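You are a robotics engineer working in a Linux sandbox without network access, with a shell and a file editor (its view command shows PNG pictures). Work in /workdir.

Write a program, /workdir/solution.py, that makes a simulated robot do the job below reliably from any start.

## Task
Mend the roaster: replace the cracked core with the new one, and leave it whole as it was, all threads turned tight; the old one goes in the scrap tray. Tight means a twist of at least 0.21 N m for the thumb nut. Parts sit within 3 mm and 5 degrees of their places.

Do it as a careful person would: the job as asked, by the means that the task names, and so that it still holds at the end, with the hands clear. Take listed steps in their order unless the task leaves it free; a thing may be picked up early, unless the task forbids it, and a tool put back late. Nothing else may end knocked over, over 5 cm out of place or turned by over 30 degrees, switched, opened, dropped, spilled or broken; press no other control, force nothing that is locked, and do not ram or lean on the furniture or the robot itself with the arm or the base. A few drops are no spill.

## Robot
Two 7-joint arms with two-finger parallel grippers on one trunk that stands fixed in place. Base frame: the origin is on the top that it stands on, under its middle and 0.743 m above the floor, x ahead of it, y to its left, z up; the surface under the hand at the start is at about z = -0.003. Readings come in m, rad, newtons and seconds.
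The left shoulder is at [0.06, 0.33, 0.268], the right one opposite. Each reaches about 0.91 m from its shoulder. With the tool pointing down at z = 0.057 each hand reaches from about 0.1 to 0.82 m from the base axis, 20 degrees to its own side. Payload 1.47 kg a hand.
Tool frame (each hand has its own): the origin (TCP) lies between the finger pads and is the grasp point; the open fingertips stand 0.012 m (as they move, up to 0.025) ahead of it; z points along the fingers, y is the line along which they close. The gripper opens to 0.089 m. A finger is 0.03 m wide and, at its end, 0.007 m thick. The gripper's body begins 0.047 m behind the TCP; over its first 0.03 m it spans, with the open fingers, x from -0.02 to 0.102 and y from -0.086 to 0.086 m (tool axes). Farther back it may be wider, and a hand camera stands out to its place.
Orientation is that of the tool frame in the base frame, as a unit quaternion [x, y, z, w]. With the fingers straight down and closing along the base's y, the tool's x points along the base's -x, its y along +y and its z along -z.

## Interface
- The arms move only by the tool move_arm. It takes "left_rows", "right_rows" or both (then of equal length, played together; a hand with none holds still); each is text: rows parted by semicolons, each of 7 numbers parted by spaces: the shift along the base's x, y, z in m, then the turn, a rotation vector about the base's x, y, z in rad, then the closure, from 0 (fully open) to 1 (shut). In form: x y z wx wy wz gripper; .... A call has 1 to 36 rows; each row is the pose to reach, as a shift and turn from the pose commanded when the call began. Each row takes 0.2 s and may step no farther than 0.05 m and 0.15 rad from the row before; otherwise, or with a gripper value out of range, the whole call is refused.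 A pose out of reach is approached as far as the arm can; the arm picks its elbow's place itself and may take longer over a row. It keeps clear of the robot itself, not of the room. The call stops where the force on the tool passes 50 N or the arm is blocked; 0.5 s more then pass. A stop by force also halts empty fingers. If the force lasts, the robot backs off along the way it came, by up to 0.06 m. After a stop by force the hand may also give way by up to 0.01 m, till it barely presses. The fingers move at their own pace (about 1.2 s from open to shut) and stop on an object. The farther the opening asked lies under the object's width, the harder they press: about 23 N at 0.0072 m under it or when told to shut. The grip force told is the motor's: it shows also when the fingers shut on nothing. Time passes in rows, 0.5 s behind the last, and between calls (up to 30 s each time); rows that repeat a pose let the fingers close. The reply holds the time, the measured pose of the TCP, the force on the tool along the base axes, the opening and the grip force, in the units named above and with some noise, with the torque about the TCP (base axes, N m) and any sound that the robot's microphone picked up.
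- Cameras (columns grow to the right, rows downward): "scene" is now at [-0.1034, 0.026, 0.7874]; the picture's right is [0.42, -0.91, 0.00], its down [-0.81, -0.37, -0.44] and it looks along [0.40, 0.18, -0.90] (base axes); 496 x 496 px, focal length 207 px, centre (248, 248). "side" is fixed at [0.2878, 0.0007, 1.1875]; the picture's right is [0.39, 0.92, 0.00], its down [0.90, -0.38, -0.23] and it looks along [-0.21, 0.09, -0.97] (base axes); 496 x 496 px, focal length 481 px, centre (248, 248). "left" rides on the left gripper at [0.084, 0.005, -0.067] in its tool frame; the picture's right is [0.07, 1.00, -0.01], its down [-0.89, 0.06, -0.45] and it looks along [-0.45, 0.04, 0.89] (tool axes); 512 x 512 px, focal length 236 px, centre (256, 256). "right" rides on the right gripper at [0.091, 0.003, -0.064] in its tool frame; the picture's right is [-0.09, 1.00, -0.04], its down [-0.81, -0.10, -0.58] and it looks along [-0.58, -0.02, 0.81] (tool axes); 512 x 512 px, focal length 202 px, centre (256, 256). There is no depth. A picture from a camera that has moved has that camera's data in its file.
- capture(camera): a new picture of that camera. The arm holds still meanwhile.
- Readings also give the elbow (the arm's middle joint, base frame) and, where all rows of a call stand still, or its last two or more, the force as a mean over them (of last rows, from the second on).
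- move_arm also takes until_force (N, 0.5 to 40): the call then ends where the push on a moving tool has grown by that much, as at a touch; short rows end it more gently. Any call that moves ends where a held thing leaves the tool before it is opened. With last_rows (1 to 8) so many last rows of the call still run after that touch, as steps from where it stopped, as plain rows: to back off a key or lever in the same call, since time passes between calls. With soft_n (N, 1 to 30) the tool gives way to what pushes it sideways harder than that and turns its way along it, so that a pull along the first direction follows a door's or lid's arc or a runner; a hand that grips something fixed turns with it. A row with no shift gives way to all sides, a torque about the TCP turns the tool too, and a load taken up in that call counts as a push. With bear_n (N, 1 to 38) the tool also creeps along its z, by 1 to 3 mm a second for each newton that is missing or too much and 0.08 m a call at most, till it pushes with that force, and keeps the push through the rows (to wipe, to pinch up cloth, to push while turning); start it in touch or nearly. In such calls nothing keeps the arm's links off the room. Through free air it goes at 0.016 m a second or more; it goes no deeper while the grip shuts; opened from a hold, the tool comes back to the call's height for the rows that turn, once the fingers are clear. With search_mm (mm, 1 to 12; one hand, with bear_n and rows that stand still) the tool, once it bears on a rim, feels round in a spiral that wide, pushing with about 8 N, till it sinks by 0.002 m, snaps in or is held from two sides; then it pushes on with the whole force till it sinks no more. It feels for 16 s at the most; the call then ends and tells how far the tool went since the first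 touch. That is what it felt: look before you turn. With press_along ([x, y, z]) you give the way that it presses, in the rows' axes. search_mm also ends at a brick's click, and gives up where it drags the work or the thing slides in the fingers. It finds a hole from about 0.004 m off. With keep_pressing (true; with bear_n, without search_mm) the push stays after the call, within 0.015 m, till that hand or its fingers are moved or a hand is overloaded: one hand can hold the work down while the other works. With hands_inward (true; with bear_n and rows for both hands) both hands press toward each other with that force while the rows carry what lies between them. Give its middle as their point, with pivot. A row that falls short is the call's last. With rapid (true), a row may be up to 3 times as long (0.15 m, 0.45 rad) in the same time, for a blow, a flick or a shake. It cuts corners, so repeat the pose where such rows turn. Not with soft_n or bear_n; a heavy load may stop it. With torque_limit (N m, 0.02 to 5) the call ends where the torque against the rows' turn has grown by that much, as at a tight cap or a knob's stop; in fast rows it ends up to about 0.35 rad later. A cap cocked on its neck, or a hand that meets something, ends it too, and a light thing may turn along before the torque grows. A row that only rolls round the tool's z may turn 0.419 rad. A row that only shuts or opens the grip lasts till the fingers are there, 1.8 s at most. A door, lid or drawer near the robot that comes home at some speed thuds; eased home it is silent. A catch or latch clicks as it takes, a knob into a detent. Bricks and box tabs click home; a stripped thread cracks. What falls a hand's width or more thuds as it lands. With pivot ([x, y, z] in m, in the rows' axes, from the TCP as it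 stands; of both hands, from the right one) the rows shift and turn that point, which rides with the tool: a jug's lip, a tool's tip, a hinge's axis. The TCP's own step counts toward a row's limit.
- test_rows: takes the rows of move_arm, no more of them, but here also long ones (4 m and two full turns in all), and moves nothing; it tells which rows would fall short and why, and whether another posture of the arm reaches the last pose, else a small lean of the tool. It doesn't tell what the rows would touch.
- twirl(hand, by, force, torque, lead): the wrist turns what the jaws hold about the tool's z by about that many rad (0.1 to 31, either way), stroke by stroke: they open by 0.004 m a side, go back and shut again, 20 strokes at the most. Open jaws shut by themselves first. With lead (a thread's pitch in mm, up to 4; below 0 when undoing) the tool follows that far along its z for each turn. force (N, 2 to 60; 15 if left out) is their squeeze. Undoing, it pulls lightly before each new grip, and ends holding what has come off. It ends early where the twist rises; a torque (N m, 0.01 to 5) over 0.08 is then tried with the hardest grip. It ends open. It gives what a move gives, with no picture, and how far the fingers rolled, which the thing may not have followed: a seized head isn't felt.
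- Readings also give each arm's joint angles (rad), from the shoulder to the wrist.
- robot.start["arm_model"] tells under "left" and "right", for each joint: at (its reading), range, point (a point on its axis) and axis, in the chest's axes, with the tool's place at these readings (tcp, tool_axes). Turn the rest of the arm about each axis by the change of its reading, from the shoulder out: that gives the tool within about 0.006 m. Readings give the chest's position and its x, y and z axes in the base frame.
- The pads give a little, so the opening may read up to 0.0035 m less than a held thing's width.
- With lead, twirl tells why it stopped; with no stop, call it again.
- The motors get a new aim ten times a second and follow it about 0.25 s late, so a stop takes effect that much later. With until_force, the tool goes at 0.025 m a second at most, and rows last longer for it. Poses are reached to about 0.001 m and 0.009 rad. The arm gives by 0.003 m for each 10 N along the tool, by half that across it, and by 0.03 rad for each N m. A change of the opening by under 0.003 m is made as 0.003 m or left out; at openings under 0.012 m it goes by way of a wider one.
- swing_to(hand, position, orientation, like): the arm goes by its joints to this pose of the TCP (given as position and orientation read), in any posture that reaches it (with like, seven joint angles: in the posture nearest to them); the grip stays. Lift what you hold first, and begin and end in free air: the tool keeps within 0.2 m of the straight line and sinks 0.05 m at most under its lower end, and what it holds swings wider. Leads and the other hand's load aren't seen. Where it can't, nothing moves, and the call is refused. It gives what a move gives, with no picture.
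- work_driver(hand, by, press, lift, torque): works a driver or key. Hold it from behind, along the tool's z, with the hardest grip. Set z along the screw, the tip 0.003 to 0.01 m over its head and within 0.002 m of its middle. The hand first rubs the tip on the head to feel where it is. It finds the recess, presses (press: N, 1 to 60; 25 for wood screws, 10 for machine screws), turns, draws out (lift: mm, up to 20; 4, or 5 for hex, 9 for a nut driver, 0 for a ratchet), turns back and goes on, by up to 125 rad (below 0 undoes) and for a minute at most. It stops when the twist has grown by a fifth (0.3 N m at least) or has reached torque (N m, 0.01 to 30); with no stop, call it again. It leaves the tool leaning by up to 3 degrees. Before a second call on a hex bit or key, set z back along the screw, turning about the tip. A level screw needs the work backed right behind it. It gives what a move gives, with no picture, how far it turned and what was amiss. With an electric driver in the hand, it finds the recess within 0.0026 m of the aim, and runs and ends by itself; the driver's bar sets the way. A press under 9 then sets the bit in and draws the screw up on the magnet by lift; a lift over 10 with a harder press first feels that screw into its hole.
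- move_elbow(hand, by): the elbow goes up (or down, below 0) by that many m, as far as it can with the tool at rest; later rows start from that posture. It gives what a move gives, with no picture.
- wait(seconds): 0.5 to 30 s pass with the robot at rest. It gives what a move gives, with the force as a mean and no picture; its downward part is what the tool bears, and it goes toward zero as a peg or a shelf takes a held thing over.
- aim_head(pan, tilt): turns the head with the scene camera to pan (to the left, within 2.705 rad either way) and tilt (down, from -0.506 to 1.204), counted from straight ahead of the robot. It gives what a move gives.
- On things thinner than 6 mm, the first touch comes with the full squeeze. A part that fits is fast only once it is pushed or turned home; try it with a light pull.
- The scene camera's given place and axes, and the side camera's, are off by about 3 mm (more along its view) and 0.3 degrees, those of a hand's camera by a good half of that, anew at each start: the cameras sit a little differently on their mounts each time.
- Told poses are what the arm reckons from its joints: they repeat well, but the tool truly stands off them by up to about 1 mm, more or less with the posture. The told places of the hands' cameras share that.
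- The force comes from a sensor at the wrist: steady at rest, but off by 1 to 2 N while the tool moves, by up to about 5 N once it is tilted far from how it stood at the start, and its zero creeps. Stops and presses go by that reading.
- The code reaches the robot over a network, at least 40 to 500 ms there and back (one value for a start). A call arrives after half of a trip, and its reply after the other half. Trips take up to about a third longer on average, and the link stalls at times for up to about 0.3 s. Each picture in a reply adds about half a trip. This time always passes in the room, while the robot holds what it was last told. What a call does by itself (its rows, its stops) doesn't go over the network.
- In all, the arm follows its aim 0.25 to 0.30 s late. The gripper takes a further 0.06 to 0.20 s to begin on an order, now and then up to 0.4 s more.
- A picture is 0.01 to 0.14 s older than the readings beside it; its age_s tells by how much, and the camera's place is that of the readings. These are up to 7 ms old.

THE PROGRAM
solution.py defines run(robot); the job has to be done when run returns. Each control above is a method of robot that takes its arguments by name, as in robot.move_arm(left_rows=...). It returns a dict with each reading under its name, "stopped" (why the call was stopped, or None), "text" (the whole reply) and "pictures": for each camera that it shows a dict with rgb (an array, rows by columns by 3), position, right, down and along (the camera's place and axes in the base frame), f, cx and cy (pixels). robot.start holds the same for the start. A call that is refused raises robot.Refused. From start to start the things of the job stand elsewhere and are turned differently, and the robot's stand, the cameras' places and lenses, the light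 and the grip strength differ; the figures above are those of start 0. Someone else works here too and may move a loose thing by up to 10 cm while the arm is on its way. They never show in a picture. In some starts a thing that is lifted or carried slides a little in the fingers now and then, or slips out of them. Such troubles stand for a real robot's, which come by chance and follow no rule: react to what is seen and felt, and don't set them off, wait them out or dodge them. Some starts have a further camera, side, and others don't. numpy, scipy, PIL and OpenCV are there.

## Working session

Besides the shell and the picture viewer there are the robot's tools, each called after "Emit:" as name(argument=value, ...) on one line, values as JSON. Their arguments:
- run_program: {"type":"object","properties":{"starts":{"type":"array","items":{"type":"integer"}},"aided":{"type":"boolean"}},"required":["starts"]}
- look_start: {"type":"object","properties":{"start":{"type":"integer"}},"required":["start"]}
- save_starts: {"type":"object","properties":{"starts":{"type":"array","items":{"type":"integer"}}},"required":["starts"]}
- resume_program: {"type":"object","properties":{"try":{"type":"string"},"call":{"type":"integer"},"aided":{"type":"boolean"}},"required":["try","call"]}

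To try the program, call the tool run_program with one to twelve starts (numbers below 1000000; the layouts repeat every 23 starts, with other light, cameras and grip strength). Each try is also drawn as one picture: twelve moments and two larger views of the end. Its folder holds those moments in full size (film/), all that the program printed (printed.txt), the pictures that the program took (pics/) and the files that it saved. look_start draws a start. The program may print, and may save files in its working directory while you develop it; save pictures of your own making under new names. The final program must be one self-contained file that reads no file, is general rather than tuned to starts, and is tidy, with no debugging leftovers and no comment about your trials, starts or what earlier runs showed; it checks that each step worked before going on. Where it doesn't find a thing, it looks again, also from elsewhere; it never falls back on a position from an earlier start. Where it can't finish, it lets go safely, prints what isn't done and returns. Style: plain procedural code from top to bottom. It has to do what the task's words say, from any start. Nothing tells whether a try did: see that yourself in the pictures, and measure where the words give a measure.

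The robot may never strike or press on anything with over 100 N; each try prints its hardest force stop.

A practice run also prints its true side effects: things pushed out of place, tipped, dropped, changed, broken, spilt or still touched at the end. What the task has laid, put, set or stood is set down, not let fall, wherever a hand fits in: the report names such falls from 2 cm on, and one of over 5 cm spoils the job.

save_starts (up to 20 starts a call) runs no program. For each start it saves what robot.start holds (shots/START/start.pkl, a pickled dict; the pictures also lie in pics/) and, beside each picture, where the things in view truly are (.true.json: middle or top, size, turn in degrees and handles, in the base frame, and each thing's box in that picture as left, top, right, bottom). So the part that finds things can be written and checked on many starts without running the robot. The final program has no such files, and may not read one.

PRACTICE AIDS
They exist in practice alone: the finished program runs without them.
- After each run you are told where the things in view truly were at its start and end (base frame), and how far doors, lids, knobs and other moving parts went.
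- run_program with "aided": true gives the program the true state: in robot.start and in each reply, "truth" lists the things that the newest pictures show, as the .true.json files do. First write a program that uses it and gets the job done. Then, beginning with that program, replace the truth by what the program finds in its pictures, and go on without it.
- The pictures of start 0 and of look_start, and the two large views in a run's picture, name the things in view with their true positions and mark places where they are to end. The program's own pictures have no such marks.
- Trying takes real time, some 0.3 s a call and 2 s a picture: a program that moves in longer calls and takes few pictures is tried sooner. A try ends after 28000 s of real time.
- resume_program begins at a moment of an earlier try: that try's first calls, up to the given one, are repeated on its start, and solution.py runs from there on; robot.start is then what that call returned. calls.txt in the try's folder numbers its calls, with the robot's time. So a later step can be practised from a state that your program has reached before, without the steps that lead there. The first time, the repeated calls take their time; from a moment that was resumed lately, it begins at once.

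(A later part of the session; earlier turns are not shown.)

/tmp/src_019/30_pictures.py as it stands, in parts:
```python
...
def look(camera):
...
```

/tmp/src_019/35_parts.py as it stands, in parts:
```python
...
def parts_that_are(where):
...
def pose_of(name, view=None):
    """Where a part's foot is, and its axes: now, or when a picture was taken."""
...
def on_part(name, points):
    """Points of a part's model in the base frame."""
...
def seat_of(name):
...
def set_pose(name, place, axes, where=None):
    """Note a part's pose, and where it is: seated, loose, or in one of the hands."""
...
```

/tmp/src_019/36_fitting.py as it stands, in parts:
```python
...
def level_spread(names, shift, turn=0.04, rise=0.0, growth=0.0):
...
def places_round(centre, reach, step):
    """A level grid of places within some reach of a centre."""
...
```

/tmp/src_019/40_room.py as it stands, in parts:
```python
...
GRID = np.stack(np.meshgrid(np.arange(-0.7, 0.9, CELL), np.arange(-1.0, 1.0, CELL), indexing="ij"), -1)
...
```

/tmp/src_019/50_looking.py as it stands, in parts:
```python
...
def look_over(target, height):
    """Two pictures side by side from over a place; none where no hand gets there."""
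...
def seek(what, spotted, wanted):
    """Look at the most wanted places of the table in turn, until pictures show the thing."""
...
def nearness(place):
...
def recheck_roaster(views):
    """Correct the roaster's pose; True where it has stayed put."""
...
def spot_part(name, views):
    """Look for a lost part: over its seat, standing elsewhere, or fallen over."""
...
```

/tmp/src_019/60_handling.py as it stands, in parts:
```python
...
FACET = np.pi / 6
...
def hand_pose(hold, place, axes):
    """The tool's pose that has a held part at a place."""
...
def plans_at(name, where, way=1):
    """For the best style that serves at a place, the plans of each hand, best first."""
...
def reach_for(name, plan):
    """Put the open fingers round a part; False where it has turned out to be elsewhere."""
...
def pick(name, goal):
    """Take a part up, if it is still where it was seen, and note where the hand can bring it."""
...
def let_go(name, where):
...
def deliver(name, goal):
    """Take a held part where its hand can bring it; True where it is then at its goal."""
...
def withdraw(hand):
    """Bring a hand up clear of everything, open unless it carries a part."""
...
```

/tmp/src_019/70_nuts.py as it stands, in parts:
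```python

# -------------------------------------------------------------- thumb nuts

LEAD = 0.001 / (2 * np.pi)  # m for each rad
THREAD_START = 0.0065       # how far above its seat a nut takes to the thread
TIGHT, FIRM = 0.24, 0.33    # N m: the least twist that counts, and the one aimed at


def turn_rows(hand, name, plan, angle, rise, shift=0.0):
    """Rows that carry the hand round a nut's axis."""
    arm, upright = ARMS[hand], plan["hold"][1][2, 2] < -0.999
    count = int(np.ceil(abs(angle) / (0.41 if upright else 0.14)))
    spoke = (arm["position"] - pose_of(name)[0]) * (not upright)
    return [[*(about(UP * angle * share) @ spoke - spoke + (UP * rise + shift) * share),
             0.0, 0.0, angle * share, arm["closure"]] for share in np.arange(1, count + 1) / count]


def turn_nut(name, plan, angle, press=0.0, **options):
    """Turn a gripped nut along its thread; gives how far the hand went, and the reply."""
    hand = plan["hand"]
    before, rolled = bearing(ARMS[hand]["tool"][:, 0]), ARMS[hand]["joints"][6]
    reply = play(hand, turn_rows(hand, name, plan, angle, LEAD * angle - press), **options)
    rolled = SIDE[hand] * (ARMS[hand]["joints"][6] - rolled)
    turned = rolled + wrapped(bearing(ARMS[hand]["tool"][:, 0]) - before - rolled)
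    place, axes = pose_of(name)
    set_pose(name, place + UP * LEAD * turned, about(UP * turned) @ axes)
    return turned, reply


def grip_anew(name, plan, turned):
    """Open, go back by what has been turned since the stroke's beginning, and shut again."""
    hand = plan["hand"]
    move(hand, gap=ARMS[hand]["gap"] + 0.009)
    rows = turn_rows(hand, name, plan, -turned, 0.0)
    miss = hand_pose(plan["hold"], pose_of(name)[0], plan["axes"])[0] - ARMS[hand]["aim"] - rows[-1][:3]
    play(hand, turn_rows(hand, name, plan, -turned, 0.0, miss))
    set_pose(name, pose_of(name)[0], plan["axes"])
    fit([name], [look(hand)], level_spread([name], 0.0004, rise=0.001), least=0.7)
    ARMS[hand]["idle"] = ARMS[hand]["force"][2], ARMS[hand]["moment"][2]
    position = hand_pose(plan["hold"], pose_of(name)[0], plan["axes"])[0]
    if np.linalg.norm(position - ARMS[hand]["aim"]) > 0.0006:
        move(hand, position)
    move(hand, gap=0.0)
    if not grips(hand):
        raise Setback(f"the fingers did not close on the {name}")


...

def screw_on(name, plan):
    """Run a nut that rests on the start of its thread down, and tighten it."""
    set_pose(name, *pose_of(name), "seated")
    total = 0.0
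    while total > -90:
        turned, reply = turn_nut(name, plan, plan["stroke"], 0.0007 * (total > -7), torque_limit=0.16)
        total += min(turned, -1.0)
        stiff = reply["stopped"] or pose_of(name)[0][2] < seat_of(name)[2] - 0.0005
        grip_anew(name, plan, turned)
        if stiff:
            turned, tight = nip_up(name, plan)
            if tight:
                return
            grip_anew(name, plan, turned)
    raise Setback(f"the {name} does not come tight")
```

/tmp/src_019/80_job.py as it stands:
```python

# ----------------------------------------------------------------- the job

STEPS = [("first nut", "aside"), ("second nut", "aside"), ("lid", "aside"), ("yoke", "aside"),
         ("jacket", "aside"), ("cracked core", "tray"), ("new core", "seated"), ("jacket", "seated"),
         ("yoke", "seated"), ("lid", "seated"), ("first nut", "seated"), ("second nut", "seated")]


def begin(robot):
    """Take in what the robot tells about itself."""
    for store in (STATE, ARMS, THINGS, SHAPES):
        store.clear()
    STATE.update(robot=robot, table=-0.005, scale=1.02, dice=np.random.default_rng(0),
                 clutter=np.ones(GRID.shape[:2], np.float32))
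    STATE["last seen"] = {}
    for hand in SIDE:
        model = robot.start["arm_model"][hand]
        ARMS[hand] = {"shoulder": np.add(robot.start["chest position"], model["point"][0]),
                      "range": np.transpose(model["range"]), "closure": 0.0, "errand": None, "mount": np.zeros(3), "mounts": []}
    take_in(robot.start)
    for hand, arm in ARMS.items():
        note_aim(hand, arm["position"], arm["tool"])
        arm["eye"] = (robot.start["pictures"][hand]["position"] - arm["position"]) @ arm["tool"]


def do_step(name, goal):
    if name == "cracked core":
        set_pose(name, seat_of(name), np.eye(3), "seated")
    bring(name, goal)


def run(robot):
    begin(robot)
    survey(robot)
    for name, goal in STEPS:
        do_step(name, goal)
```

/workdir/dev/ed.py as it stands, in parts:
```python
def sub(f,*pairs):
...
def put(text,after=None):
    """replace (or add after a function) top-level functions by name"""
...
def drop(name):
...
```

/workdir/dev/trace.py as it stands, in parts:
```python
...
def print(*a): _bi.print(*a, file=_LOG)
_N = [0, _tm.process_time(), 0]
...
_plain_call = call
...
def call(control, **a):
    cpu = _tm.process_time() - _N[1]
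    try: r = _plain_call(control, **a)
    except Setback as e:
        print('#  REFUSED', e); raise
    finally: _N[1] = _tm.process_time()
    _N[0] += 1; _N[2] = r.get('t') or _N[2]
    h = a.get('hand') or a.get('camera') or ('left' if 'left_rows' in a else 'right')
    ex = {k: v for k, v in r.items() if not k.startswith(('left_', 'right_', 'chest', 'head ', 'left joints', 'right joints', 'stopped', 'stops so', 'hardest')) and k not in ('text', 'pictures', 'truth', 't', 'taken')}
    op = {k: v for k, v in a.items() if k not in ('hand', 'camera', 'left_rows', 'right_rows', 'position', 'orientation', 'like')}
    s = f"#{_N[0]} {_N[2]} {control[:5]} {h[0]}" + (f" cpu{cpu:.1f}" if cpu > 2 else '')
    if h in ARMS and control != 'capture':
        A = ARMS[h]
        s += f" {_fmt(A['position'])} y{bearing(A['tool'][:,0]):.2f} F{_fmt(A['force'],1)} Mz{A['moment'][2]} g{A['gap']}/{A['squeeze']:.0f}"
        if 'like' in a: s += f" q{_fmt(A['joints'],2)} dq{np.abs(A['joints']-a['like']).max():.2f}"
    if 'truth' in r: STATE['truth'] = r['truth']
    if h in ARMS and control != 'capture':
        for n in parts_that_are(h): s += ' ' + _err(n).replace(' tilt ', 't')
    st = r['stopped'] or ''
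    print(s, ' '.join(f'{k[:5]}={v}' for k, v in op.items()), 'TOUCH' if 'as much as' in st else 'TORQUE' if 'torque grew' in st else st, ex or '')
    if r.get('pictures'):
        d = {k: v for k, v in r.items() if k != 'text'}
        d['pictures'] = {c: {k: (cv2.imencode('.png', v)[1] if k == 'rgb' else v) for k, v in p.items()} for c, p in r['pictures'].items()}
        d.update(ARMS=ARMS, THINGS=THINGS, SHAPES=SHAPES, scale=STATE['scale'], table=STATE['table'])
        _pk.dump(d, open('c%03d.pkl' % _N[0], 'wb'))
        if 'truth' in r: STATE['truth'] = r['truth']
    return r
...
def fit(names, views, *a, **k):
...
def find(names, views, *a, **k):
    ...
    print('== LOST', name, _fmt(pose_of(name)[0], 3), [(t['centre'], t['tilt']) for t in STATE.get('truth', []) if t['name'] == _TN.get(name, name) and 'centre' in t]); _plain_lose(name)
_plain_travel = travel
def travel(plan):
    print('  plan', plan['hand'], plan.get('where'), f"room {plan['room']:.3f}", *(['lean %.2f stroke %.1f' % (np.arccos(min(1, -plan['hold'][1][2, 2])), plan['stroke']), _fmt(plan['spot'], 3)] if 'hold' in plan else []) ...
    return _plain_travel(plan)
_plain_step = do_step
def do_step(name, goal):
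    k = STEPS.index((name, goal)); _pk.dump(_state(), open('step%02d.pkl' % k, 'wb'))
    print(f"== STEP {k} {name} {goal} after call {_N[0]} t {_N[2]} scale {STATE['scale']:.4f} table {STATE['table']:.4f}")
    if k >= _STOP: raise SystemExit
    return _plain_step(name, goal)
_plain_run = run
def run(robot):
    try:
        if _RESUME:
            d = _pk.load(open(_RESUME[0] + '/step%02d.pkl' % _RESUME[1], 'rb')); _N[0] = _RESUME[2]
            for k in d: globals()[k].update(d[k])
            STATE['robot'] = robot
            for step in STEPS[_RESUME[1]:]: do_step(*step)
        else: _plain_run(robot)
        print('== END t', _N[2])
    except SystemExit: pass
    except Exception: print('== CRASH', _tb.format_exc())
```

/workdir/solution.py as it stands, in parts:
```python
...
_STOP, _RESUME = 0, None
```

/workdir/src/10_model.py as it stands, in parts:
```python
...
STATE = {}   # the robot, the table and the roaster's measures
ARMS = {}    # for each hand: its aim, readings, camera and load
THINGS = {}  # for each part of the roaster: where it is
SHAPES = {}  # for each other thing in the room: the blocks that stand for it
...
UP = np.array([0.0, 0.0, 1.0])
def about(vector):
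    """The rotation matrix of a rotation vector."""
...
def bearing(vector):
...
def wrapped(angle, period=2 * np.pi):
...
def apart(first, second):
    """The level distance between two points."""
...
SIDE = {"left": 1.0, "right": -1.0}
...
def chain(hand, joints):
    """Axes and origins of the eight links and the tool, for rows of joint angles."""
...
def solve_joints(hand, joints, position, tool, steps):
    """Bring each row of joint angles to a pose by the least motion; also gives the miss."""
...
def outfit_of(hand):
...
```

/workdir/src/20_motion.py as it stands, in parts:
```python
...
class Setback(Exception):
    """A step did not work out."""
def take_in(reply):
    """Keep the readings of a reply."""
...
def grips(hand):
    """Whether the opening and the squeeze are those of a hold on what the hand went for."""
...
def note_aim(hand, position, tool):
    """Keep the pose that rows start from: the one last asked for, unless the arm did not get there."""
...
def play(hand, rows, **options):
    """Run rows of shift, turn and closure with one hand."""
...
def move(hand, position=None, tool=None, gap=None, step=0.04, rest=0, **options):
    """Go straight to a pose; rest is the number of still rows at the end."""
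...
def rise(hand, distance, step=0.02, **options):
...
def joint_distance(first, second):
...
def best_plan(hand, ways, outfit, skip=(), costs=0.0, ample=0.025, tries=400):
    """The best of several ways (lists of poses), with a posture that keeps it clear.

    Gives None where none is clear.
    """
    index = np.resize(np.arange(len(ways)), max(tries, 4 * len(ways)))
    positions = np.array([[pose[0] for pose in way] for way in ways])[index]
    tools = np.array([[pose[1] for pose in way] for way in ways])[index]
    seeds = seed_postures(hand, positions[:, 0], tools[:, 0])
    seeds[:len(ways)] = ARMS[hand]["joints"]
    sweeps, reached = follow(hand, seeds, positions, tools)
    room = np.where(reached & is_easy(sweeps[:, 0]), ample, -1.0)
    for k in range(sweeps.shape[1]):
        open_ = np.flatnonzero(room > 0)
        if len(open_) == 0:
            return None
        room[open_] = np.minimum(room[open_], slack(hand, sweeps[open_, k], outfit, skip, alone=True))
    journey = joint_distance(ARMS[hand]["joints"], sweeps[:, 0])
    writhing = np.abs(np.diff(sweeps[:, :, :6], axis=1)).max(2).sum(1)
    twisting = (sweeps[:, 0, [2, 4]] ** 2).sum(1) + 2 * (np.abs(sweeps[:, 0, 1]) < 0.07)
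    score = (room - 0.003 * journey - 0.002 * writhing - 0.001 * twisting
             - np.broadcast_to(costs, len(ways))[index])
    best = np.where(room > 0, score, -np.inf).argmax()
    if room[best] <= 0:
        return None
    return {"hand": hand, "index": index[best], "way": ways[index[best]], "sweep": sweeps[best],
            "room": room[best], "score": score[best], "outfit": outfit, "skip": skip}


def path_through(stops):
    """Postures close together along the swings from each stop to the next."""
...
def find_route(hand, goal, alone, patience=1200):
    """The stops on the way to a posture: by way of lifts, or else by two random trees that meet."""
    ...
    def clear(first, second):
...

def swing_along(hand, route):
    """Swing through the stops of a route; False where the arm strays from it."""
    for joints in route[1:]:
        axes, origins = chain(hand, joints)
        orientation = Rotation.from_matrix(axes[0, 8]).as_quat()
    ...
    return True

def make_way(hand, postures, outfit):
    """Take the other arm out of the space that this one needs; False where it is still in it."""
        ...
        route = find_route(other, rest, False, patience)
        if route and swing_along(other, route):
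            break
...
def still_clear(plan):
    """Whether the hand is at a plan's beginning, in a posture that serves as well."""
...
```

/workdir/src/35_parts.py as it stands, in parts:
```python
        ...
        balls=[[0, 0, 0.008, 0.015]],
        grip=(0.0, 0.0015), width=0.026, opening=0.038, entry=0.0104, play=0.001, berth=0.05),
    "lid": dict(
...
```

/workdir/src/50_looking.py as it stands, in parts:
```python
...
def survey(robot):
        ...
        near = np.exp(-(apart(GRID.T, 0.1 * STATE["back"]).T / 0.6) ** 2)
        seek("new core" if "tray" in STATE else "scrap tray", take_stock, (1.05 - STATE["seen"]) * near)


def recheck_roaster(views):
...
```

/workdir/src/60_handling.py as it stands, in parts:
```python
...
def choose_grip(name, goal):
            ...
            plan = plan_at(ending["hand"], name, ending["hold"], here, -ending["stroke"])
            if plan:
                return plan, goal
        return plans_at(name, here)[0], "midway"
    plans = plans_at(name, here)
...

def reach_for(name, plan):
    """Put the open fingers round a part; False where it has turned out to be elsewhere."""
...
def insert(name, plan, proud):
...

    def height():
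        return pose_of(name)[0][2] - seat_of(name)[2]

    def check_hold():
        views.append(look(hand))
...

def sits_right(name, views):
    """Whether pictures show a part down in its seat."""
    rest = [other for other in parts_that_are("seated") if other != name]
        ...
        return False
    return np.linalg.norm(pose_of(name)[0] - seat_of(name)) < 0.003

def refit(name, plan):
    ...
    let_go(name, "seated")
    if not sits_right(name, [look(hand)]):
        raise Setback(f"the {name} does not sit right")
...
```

View /workdir/pics/m.png

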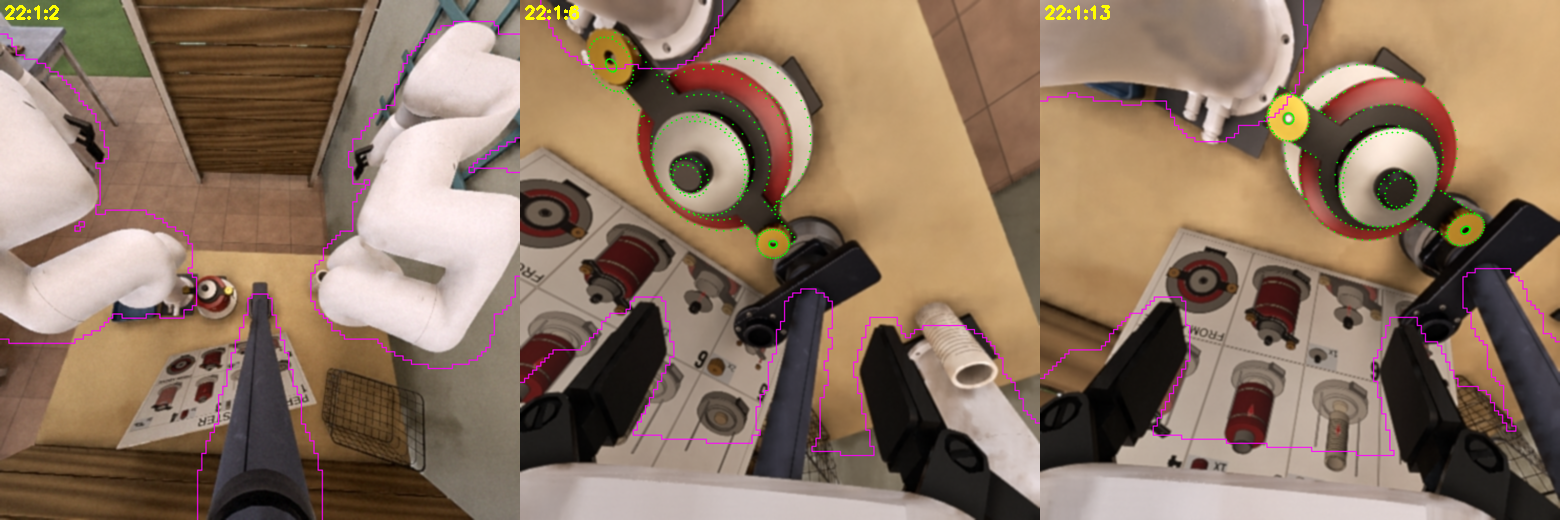

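```bash
cd /workdir && python3 - <<'E'
exec(open('dev/ed.py').read())
put('''
def travel(plan):
    """Swing to the beginning of a plan, with the other arm out of the way; False where there is no route."""
    hand, sweep = plan["hand"], plan["sweep"]
    outfit = np.vstack([outfit_of(hand), plan["outfit"]])
    for _ in range(6):
        route = find_route(hand, sweep[0], alone=True)
        if route and not make_way(hand, np.vstack([path_through(route)[::4], sweep]), outfit):
            route = make_way(hand, sweep, outfit) and find_route(hand, sweep[0], alone=False)
        if not route:
            break
        if swing_along(hand, route[1:]) or still_clear(plan):
            return True
    ARMS[hand]["dead ends"].append(sweep[0])
    return False
''')
sub('20','for joints in route[1:]:','for joints in stops:','def swing_along(hand, route):\n    """Swing through the stops of a route; False where the arm strays from it."""','def swing_along(hand, stops):\n    """Swing through some postures; False where the arm strays from them."""',
'swing_along(other, route)','swing_along(other, route[1:])',
'''    best = np.where(room > 0''','''    for dead_end in ARMS[hand]["dead ends"]:
        score -= 0.02 * (joint_distance(dead_end, sweeps[:, 0]) < 0.8)
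    best = np.where(room > 0''')
sub('50','''        if plan:
            travel(plan)
''','''        if plan and travel(plan):
''')
sub('60','''    travel(plan)
    over =''','''    if not travel(plan):
        raise Setback(f"the {hand} arm finds no clear route to the {name}")
    over =''','''    travel(plan)
    done''','''    if not travel(plan):
        raise Setback(f"the {hand} arm finds no clear route with the {name}")
    done''',
'''    move(hand, gap=0.0)
    if not grips(hand):
        raise Setback(f"the fingers did not close on the {name}")
''','''    close_on(name, hand)
''',
'''        screw_on(name, plan)
''','''        run_down(name, plan)
''',
'''    return np.linalg.norm(pose_of(name)[0] - seat_of(name)) < 0.003''','''    miss = pose_of(name)[0] - seat_of(name)
    return np.linalg.norm(miss - UP * np.clip(miss[2], 0.0, proud)) < 0.003''',
'''def sits_right(name, views):
    """Whether pictures show a part down in its seat."""''','''def sits_right(name, views, proud=0.0):
    """Whether pictures show a part in its seat, or so much above it."""''',
'''    if not sits_right(name, [look(hand)]):''','''    if not sits_right(name, [look(hand)], 0.002 if plan["stroke"] else 0.0):''')
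put('''
def close_on(name, hand):
    arm = ARMS[hand]
    arm["idle force"], arm["idle moment"] = arm["force"], arm["moment"]
    move(hand, gap=0.0)
    if not grips(hand):
        raise Setback(f"the fingers did not close on the {name}")
''',after='reach_for')
drop('bring')
sub('35','grip=(0.0, 0.0015), width=0.026','grip=(0.0, 0.003), width=0.026')
open('src/70_nuts.py','w').write('''

# -------------------------------------------------------------- thumb nuts

LEAD = 0.001 / (2 * np.pi)  # m for each rad
THREAD_START = 0.0065       # how far above its seat a nut takes to the thread
FREE_RUN = 32.0             # rad that it runs from there without reaching the yoke
TIGHT, FIRM = 0.25, 0.33    # N m: the least twist that counts, and the one aimed at


def height_of(name):
    """How far a part is above its seat."""
    return pose_of(name)[0][2] - seat_of(name)[2]


def turn_rows(name, plan, angle, shift):
    """Rows that carry the hand round a nut's axis."""
    arm, upright = ARMS[plan["hand"]], plan["hold"][1][2, 2] < -0.999
    count = int(abs(angle) / (0.41 if upright else 0.14)) + 1
    spoke = (arm["position"] - pose_of(name)[0]) * (not upright)
    return [[*(about(UP * angle * share) @ spoke - spoke + shift * share),
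             0.0, 0.0, angle * share, arm["closure"]] for share in np.arange(1, count + 1) / count]


def turn_nut(name, plan, angle, press=0.0, **options):
    """Turn a gripped nut along its thread; gives how far the hand went, and whether it was stopped."""
    hand = plan["hand"]
    before, rolled = bearing(ARMS[hand]["tool"][:, 0]), ARMS[hand]["joints"][6]
    reply = play(hand, turn_rows(name, plan, angle, UP * (LEAD * angle - press)), **options)
    rolled = SIDE[hand] * (ARMS[hand]["joints"][6] - rolled)
    turned = rolled + wrapped(bearing(ARMS[hand]["tool"][:, 0]) - before - rolled)
    place, axes = pose_of(name)
    set_pose(name, place + UP * LEAD * turned, about(UP * turned) @ axes)
    return turned, bool(reply["stopped"])


def keep_posture(plan):
    """Bring the elbow back where it has wandered from its planned place, with the tool at rest."""
    hand = plan["hand"]
    arm = ARMS[hand]
    planned = solve_joints(hand, plan["sweep"][0], arm["aim"], arm["aimed tool"], 8)[0][0]
    elbows = chain(hand, [planned, arm["joints"]])[1][:, 4]
    if np.linalg.norm(elbows[0] - elbows[1]) > 0.025:
        change = planned - arm["joints"]
        nearer = arm["joints"] + change * min(1.0, 0.15 / np.abs(change).max())
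        swing_along(hand, solve_joints(hand, nearer, arm["aim"], arm["aimed tool"], 4)[0])


def grip_anew(name, plan, turned):
    """Open, go back by what has been turned since the stroke's beginning, and shut again."""
    hand = plan["hand"]

    def miss():
        return hand_pose(plan["hold"], pose_of(name)[0], plan["axes"])[0] - ARMS[hand]["aim"]

    move(hand, gap=ARMS[hand]["gap"] + 0.009)
    play(hand, turn_rows(name, plan, -turned, miss() - turn_rows(name, plan, -turned, 0.0)[-1][:3]))
    keep_posture(plan)
    set_pose(name, pose_of(name)[0], plan["axes"])
    fit([name], [look(hand)], level_spread([name], 0.0004, rise=0.001), least=0.7)
    if np.linalg.norm(miss()) > 0.0006:
        move(hand, ARMS[hand]["aim"] + miss())
    close_on(name, hand)


def comes_away(hand):
    """Whether a gripped nut follows a light pull."""
    height = ARMS[hand]["position"][2]
    pull = height + 0.0025 - ARMS[hand]["aim"][2]
    rise(hand, pull, rest=2)
    if ARMS[hand]["force"][2] > -2.0 and ARMS[hand]["position"][2] > height + 0.0012:
        return True
    rise(hand, -0.0025)
    return False


def unscrew(name, plan):
    """Turn a gripped nut until it is off its thread."""
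    hand = plan["hand"]
    for _ in range(int(90 / plan["stroke"])):
        turned, _ = turn_nut(name, plan, plan["stroke"])
        place, axes = pose_of(name)
        start = ARMS[hand]["position"]
        if height_of(name) > THREAD_START - 0.001 and comes_away(hand):
            set_pose(name, place + ARMS[hand]["position"] - start, axes)
            return
        grip_anew(name, plan, turned)
    raise Setback(f"the {name} does not come off")


def run_down(name, plan):
    """Run a nut from the start of its thread to just above the yoke, which one nut alone would tip."""
    set_pose(name, *pose_of(name), "seated")
    total = 0.0
    for _ in range(int(-70 / plan["stroke"])):
        angle = max(plan["stroke"], min(total - FREE_RUN, -2 * FACET))
        turned, _ = turn_nut(name, plan, angle, 0.0007 * (total < 7), torque_limit=0.2)
        total -= turned
        if total > FREE_RUN - 1.0 and height_of(name) < 0.0035:
            return
        grip_anew(name, plan, turned)
    raise Setback(f"the {name} does not run down its thread")


def twist_on(name, hand):
    """The twist with which the fingers tighten a nut, about its own axis."""
    arm = ARMS[hand]
    lever = arm["position"] - pose_of(name)[0]
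    return (arm["moment"] - arm["idle moment"] + np.cross(lever, arm["force"] - arm["idle force"]))[2]


def nip_up(name, plan):
    """Turn a nut on in small steps, feeling the twist; gives the turn and whether it is tight."""
    turned, twists = 0.0, np.zeros(0)
    while turned > max(plan["stroke"], -1.1):
        turned += turn_nut(name, plan, -0.05)[0]
        twists = np.r_[twists, twist_on(name, plan["hand"])]
        if np.sum(twists >= FIRM) > 1 or len(twists) > 5 and twists.max() < 0.12:
            break
    return turned, np.sum(twists >= TIGHT) > 1


def tighten(name):
    """Turn a nut that is on its thread tight, if it is still where it was seen."""
    plan = plans_at(name, "seated", -1)[0]
    hand, tight = plan["hand"], False
    if not reach_for(name, plan):
        return False
    close_on(name, hand)
    stiff = name in STATE["tight"]
    for _ in range(6 + int(-40 / plan["stroke"])):
        if stiff:
            (turned, tight), stiff = nip_up(name, plan), False
        else:
            turned, stiff = turn_nut(name, plan, plan["stroke"], torque_limit=0.16)
            stiff = stiff or height_of(name) < -0.0005
        if tight:
            break
        grip_anew(name, plan, turned)
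    set_pose(name, *pose_of(name), hand)
    let_go(name, "seated")
    if not (sits_right(name, [look(hand)]) and tight):
        raise Setback(f"the {name} does not come tight on the yoke")
    STATE["tight"].add(name)
    return True
''')
sub('60','''    def height():
        return pose_of(name)[0][2] - seat_of(name)[2]

''','','height()','height_of(name)')
s=open('src/70_nuts.py').read()
import re
m=re.search(r'def height_of.*?\n\n\n',s,re.S); open('src/70_nuts.py','w').write(s.replace(m[0],''))
put(m[0],after='seat_of')
open('src/80_job.py','w').write('''

# ----------------------------------------------------------------- the job

# Each nut holds the yoke down against the other, so the first one tightened is gone over again.
STEPS = [("first nut", "aside"), ("second nut", "aside"), ("lid", "aside"), ("yoke", "aside"),
         ("jacket", "aside"), ("cracked core", "tray"), ("new core", "seated"), ("jacket", "seated"),
         ("yoke", "seated"), ("lid", "seated"), ("first nut", "seated"), ("second nut", "seated"),
         ("second nut", "tight"), ("first nut", "tight"), ("second nut", "tight")]
WORDS = {"aside": "take the {} off", "tray": "put the {} in the scrap tray",
         "seated": "fit the {}", "tight": "tighten the {}"}


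def begin(robot):
    """Take in what the robot tells about itself."""
    for store in (STATE, ARMS, THINGS, SHAPES):
        store.clear()
    STATE.update({"robot": robot, "table": -0.005, "scale": 1.02, "dice": np.random.default_rng(0),
                  "clutter": np.ones(GRID.shape[:2], np.float32), "last seen": {}, "tight": set()})
    for hand in SIDE:
        model = robot.start["arm_model"][hand]
        ARMS[hand] = {"shoulder": np.add(robot.start["chest position"], model["point"][0]),
                      "range": np.transpose(model["range"]), "closure": 0.0, "errand": None,
                      "mount": np.zeros(3), "mounts": [], "dead ends": []}
    take_in(robot.start)
    for hand, arm in ARMS.items():
        note_aim(hand, arm["position"], arm["tool"])
        arm["eye"] = (robot.start["pictures"][hand]["position"] - arm["position"]) @ arm["tool"]


def advance(name, goal):
    """Do the next thing that a part needs on the way to its goal; True once it is there."""
    if name not in THINGS:
        seek(name, lambda views: spot_part(name, views), nearness(STATE["last seen"][name]))
        return False
    where, place = THINGS[name]["where"], "seated" if goal == "tight" else goal
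    if where in ARMS:
        return deliver(name, place) and place == goal
    if where == "seated" and goal == "tight":
        return tighten(name)
    pick(name, place)
    return False


def persist(attempt, *arguments):
    """Repeat an attempt until it tells of success, drawing back after each setback."""
    setbacks = 0
    for arm in ARMS.values():
        arm["dead ends"].clear()
    for _ in range(30):
        try:
            if attempt(*arguments):
                return True
        except Setback as setback:
            print(f"Setback: {setback}.")
            setbacks += 4 if "nowhere" in str(setback) else 1
            for hand, arm in ARMS.items():
                withdraw(hand)
                if arm["errand"] == "seated" and "route" not in str(setback):
                    arm["errand"] = "midway"
            if setbacks >= 8:
                break
    return False


def do_step(number):
    name, goal = STEPS[number]
    if name == "cracked core":
        set_pose(name, seat_of(name), np.eye(3), "seated")
    return persist(advance, name, goal)


def inspect(faults):
    """Look the finished work over, and note the parts that are not in their places."""
    faults.clear()
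    views = look_over(on_part("base", UP * 0.17), 0.28)
    if not views:
        raise Setback("no hand gets over the roaster")
    if not recheck_roaster(views):
        return False
    faults += [name for name in ("jacket", "yoke", "lid", "first nut", "second nut")
               if name not in THINGS or not sits_right(name, views)]
    views = look_over(STATE["tray"], 0.28)
    if not any(map(spot_tray, views)):
        raise Setback("the scrap tray cannot be made out")
    if not find(["cracked core"], views, places_round(STATE["tray"], 0.06, 0.003)):
        faults.append("cracked core")
    return True


def stand_back(hand):
    """Set down what a hand still holds, and lift it well clear of the work."""
    for name in parts_that_are(hand):
        ARMS[hand]["errand"] = "aside"
        persist(advance, name, "aside")
    arm = ARMS[hand]
    way = [(arm["position"] + UP * height, arm["tool"]) for height in (0.0, 0.07)]
    if still_clear({"hand": hand, "way": way, "outfit": outfit_of(hand), "skip": (), "room": 0.01}):
        move(hand, *way[1])
    return True


def work(first_step=0):
    """Go through the steps; gives what is left undone."""
    for number in range(first_step, len(STEPS)):
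        if not do_step(number):
            return [WORDS[goal].format(name) for name, goal in STEPS[number:]]
    faults = []
    if not persist(inspect, faults):
        return ["look the work over"]
    return [f"put the {name} in its place" for name in faults
            if not (name == "lid" and persist(advance, name, "seated"))]


def run(robot):
    begin(robot)
    undone = work() if persist(survey, robot) else ["all of it, since its things were not found"]
    for hand in ARMS:
        persist(stand_back, hand)
    print("Not done: " + "; ".join(undone) + "." if undone else "Done: the roaster is mended.")
''')
sub('50','''(1.05 - STATE["seen"]) * near)
''','''(1.05 - STATE["seen"]) * near)
    return True
''')
sub('/workdir/dev/trace.py','''def do_step(name, goal):
    k = STEPS.index((name, goal)); ''','''def do_step(k):
    name, goal = STEPS[k]; ''','return _plain_step(name, goal)','return _plain_step(k)',
'''            for step in STEPS[_RESUME[1]:]: do_step(*step)
''','''            STATE.setdefault('tight', set()); [a.setdefault('dead ends', []) for a in ARMS.values()]
            print('Not done', work(_RESUME[1]))
            for hand in ARMS: persist(stand_back, hand)
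''',
"""        for n in parts_that_are(h): s +=""","""        if _YAW[0]: s += ' NUT' + str([(t['yaw'], t['foot_top_z'][0]) for t in STATE.get('truth', []) if t['name'] == 'thumb nut' and 'centre' in t and apart(t['centre'], A['position']) < 0.04])
        for n in parts_that_are(h): s +=""",
"_plain_travel = travel","""_plain_twist, _YAW = twist_on, [0]
def twist_on(name, hand):
    t = _plain_twist(name, hand); print(f'   twist {t:.2f}'); return t
_plain_travel = travel""")
E
cat > dev/x_nip.py <<'E'
_tw2 = twist_on
def twist_on(name, hand):
    t = _tw2(name, hand); r = _plain_call('capture', camera=hand); _N[0] += 1
    print('   true', [(x['name'][-4:], x['yaw'], x['foot_top_z'], x['tilt']) for x in r['truth'] if x['name'] in ('thumb nut', 'clamp yoke') and 'centre' in x]); return t
E
EXTRA=dev/x_nip.py dev/build.sh 99 019_start3 10
```

```text
resume call 367
```

```bash
cd /workdir && ls && wc -l src/*.py solution.py && cat dev/build.sh && cat dev/x_nip.py && tail -60 solution.py
```

```text
__pycache__
dev
pics
runs
shots
solution.py
src
start0
   243 src/10_model.py
   346 src/20_motion.py
   109 src/30_pictures.py
   190 src/35_parts.py
   269 src/36_fitting.py
   144 src/40_room.py
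   207 src/50_looking.py
   347 src/60_handling.py
   140 src/70_nuts.py
   120 src/80_job.py
  2213 solution.py
  4328 total
#!/bin/bash
# build.sh [stop step] [resume dir] [resume step] ; extra code from $EXTRA
cd /workdir
R=None
if [ -n "$2" ]; then N=$(grep "== STEP $3 " runs/$2/log.txt | sed 's/.*after call \([0-9]*\).*/\1/'); R="('/workdir/runs/$2', $3, $N)"; echo resume call $N; fi
( cat src/*.py dev/trace.py $EXTRA; echo "_STOP, _RESUME = ${1:-99}, $R" ) > solution.py
python3 -m pyflakes solution.py 2>/dev/null | grep -v redefinition; python3 -m py_compile solution.py
_tw2 = twist_on
def twist_on(name, hand):
    t = _tw2(name, hand); r = _plain_call('capture', camera=hand); _N[0] += 1
    print('   true', [(x['name'][-4:], x['yaw'], x['foot_top_z'], x['tilt']) for x in r['truth'] if x['name'] in ('thumb nut', 'clamp yoke') and 'centre' in x]); return t
_TN = {'base': 'roaster base', 'jacket': 'roaster jacket', 'yoke': 'clamp yoke', 'lid': 'roaster lid', 'first nut': 'thumb nut', 'second nut': 'thumb nut'}
def _err(name):
    ts = [t for t in STATE.get('truth', []) if t['name'] == _TN.get(name, name) and 'centre' in t]
    if not ts or name not in THINGS: return ''
    p = pose_of(name)[0]; t = min(ts, key=lambda t: apart(t['centre'], p))
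    if name == 'base': return f"true {t['centre'][:2]} {t['yaw']} z{(p[2]-t['foot_top_z'][0])*1000:.1f}"
    return f"err{_fmt((p - at_height(t['centre'], t['foot_top_z'][0])) * 1000, 1)} tilt {t['tilt']}/{np.degrees(np.arccos(min(1,pose_of(name)[1][2,2]))):.1f}"
_plain_fit, _plain_find, _deep = fit, find, [0]
def fit(names, views, *a, **k):
    p = pose_of(names[0])[0]; sh = _plain_fit(names, views, *a, **k)
    if not _deep[0]: print(f"   fit {names[0]}{'+' * (len(names) > 1)} {THINGS[names[0]]['where']} {sh:.2f} d{_fmt((pose_of(names[0])[0] - p) * 1000, 1)}", _err(names[0]))
    return sh
def find(names, views, *a, **k):
    _deep[0] += 1
    try: r = _plain_find(names, views, *a, **k)
    finally: _deep[0] -= 1
    print(f"   find {names[0]} {r}", _fmt(pose_of(names[0])[0]) if r else '', _err(names[0]))
    return r
_plain_ff = find_fallen
def find_fallen(name, *a, **k):
    _deep[0] += 1
    try: r = _plain_ff(name, *a, **k)
    finally: _deep[0] -= 1
    print(f"   fallen {name} {r}", _fmt(pose_of(name)[0]) if r else '', _err(name))
    return r
_plain_lose = lose
def lose(name):
    print('== LOST', name, _fmt(pose_of(name)[0], 3), [(t['centre'], t['tilt']) for t in STATE.get('truth', []) if t['name'] == _TN.get(name, name) and 'centre' in t]); _plain_lose(name)
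_plain_twist, _YAW = twist_on, [0]
def twist_on(name, hand):
    t = _plain_twist(name, hand); print(f'   twist {t:.2f}'); return t
_plain_travel = travel
def travel(plan):
    print('  plan', plan['hand'], plan.get('where'), f"room {plan['room']:.3f}", *(['lean %.2f stroke %.1f' % (np.arccos(min(1, -plan['hold'][1][2, 2])), plan['stroke']), _fmt(plan['spot'], 3)] if 'hold' in plan else []))
    return _plain_travel(plan)
_plain_step = do_step
def do_step(k):
    name, goal = STEPS[k]; _pk.dump(_state(), open('step%02d.pkl' % k, 'wb'))
    print(f"== STEP {k} {name} {goal} after call {_N[0]} t {_N[2]} scale {STATE['scale']:.4f} table {STATE['table']:.4f}")
    if k >= _STOP: raise SystemExit
    return _plain_step(k)
_plain_run = run
def run(robot):
    try:
        if _RESUME:
            d = _pk.load(open(_RESUME[0] + '/step%02d.pkl' % _RESUME[1], 'rb')); _N[0] = _RESUME[2]
            for k in d: globals()[k].update(d[k])
            STATE['robot'] = robot
            STATE.setdefault('tight', set()); [a.setdefault('dead ends', []) for a in ARMS.values()]
            print('Not done', work(_RESUME[1]))
            for hand in ARMS: persist(stand_back, hand)
        else: _plain_run(robot)
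        print('== END t', _N[2])
    except SystemExit: pass
    except Exception: print('== CRASH', _tb.format_exc())
_tw2 = twist_on
def twist_on(name, hand):
    t = _tw2(name, hand); r = _plain_call('capture', camera=hand); _N[0] += 1
    print('   true', [(x['name'][-4:], x['yaw'], x['foot_top_z'], x['tilt']) for x in r['truth'] if x['name'] in ('thumb nut', 'clamp yoke') and 'centre' in x]); return t
_STOP, _RESUME = 99, ('/workdir/runs/019_start3', 10, 367)
```

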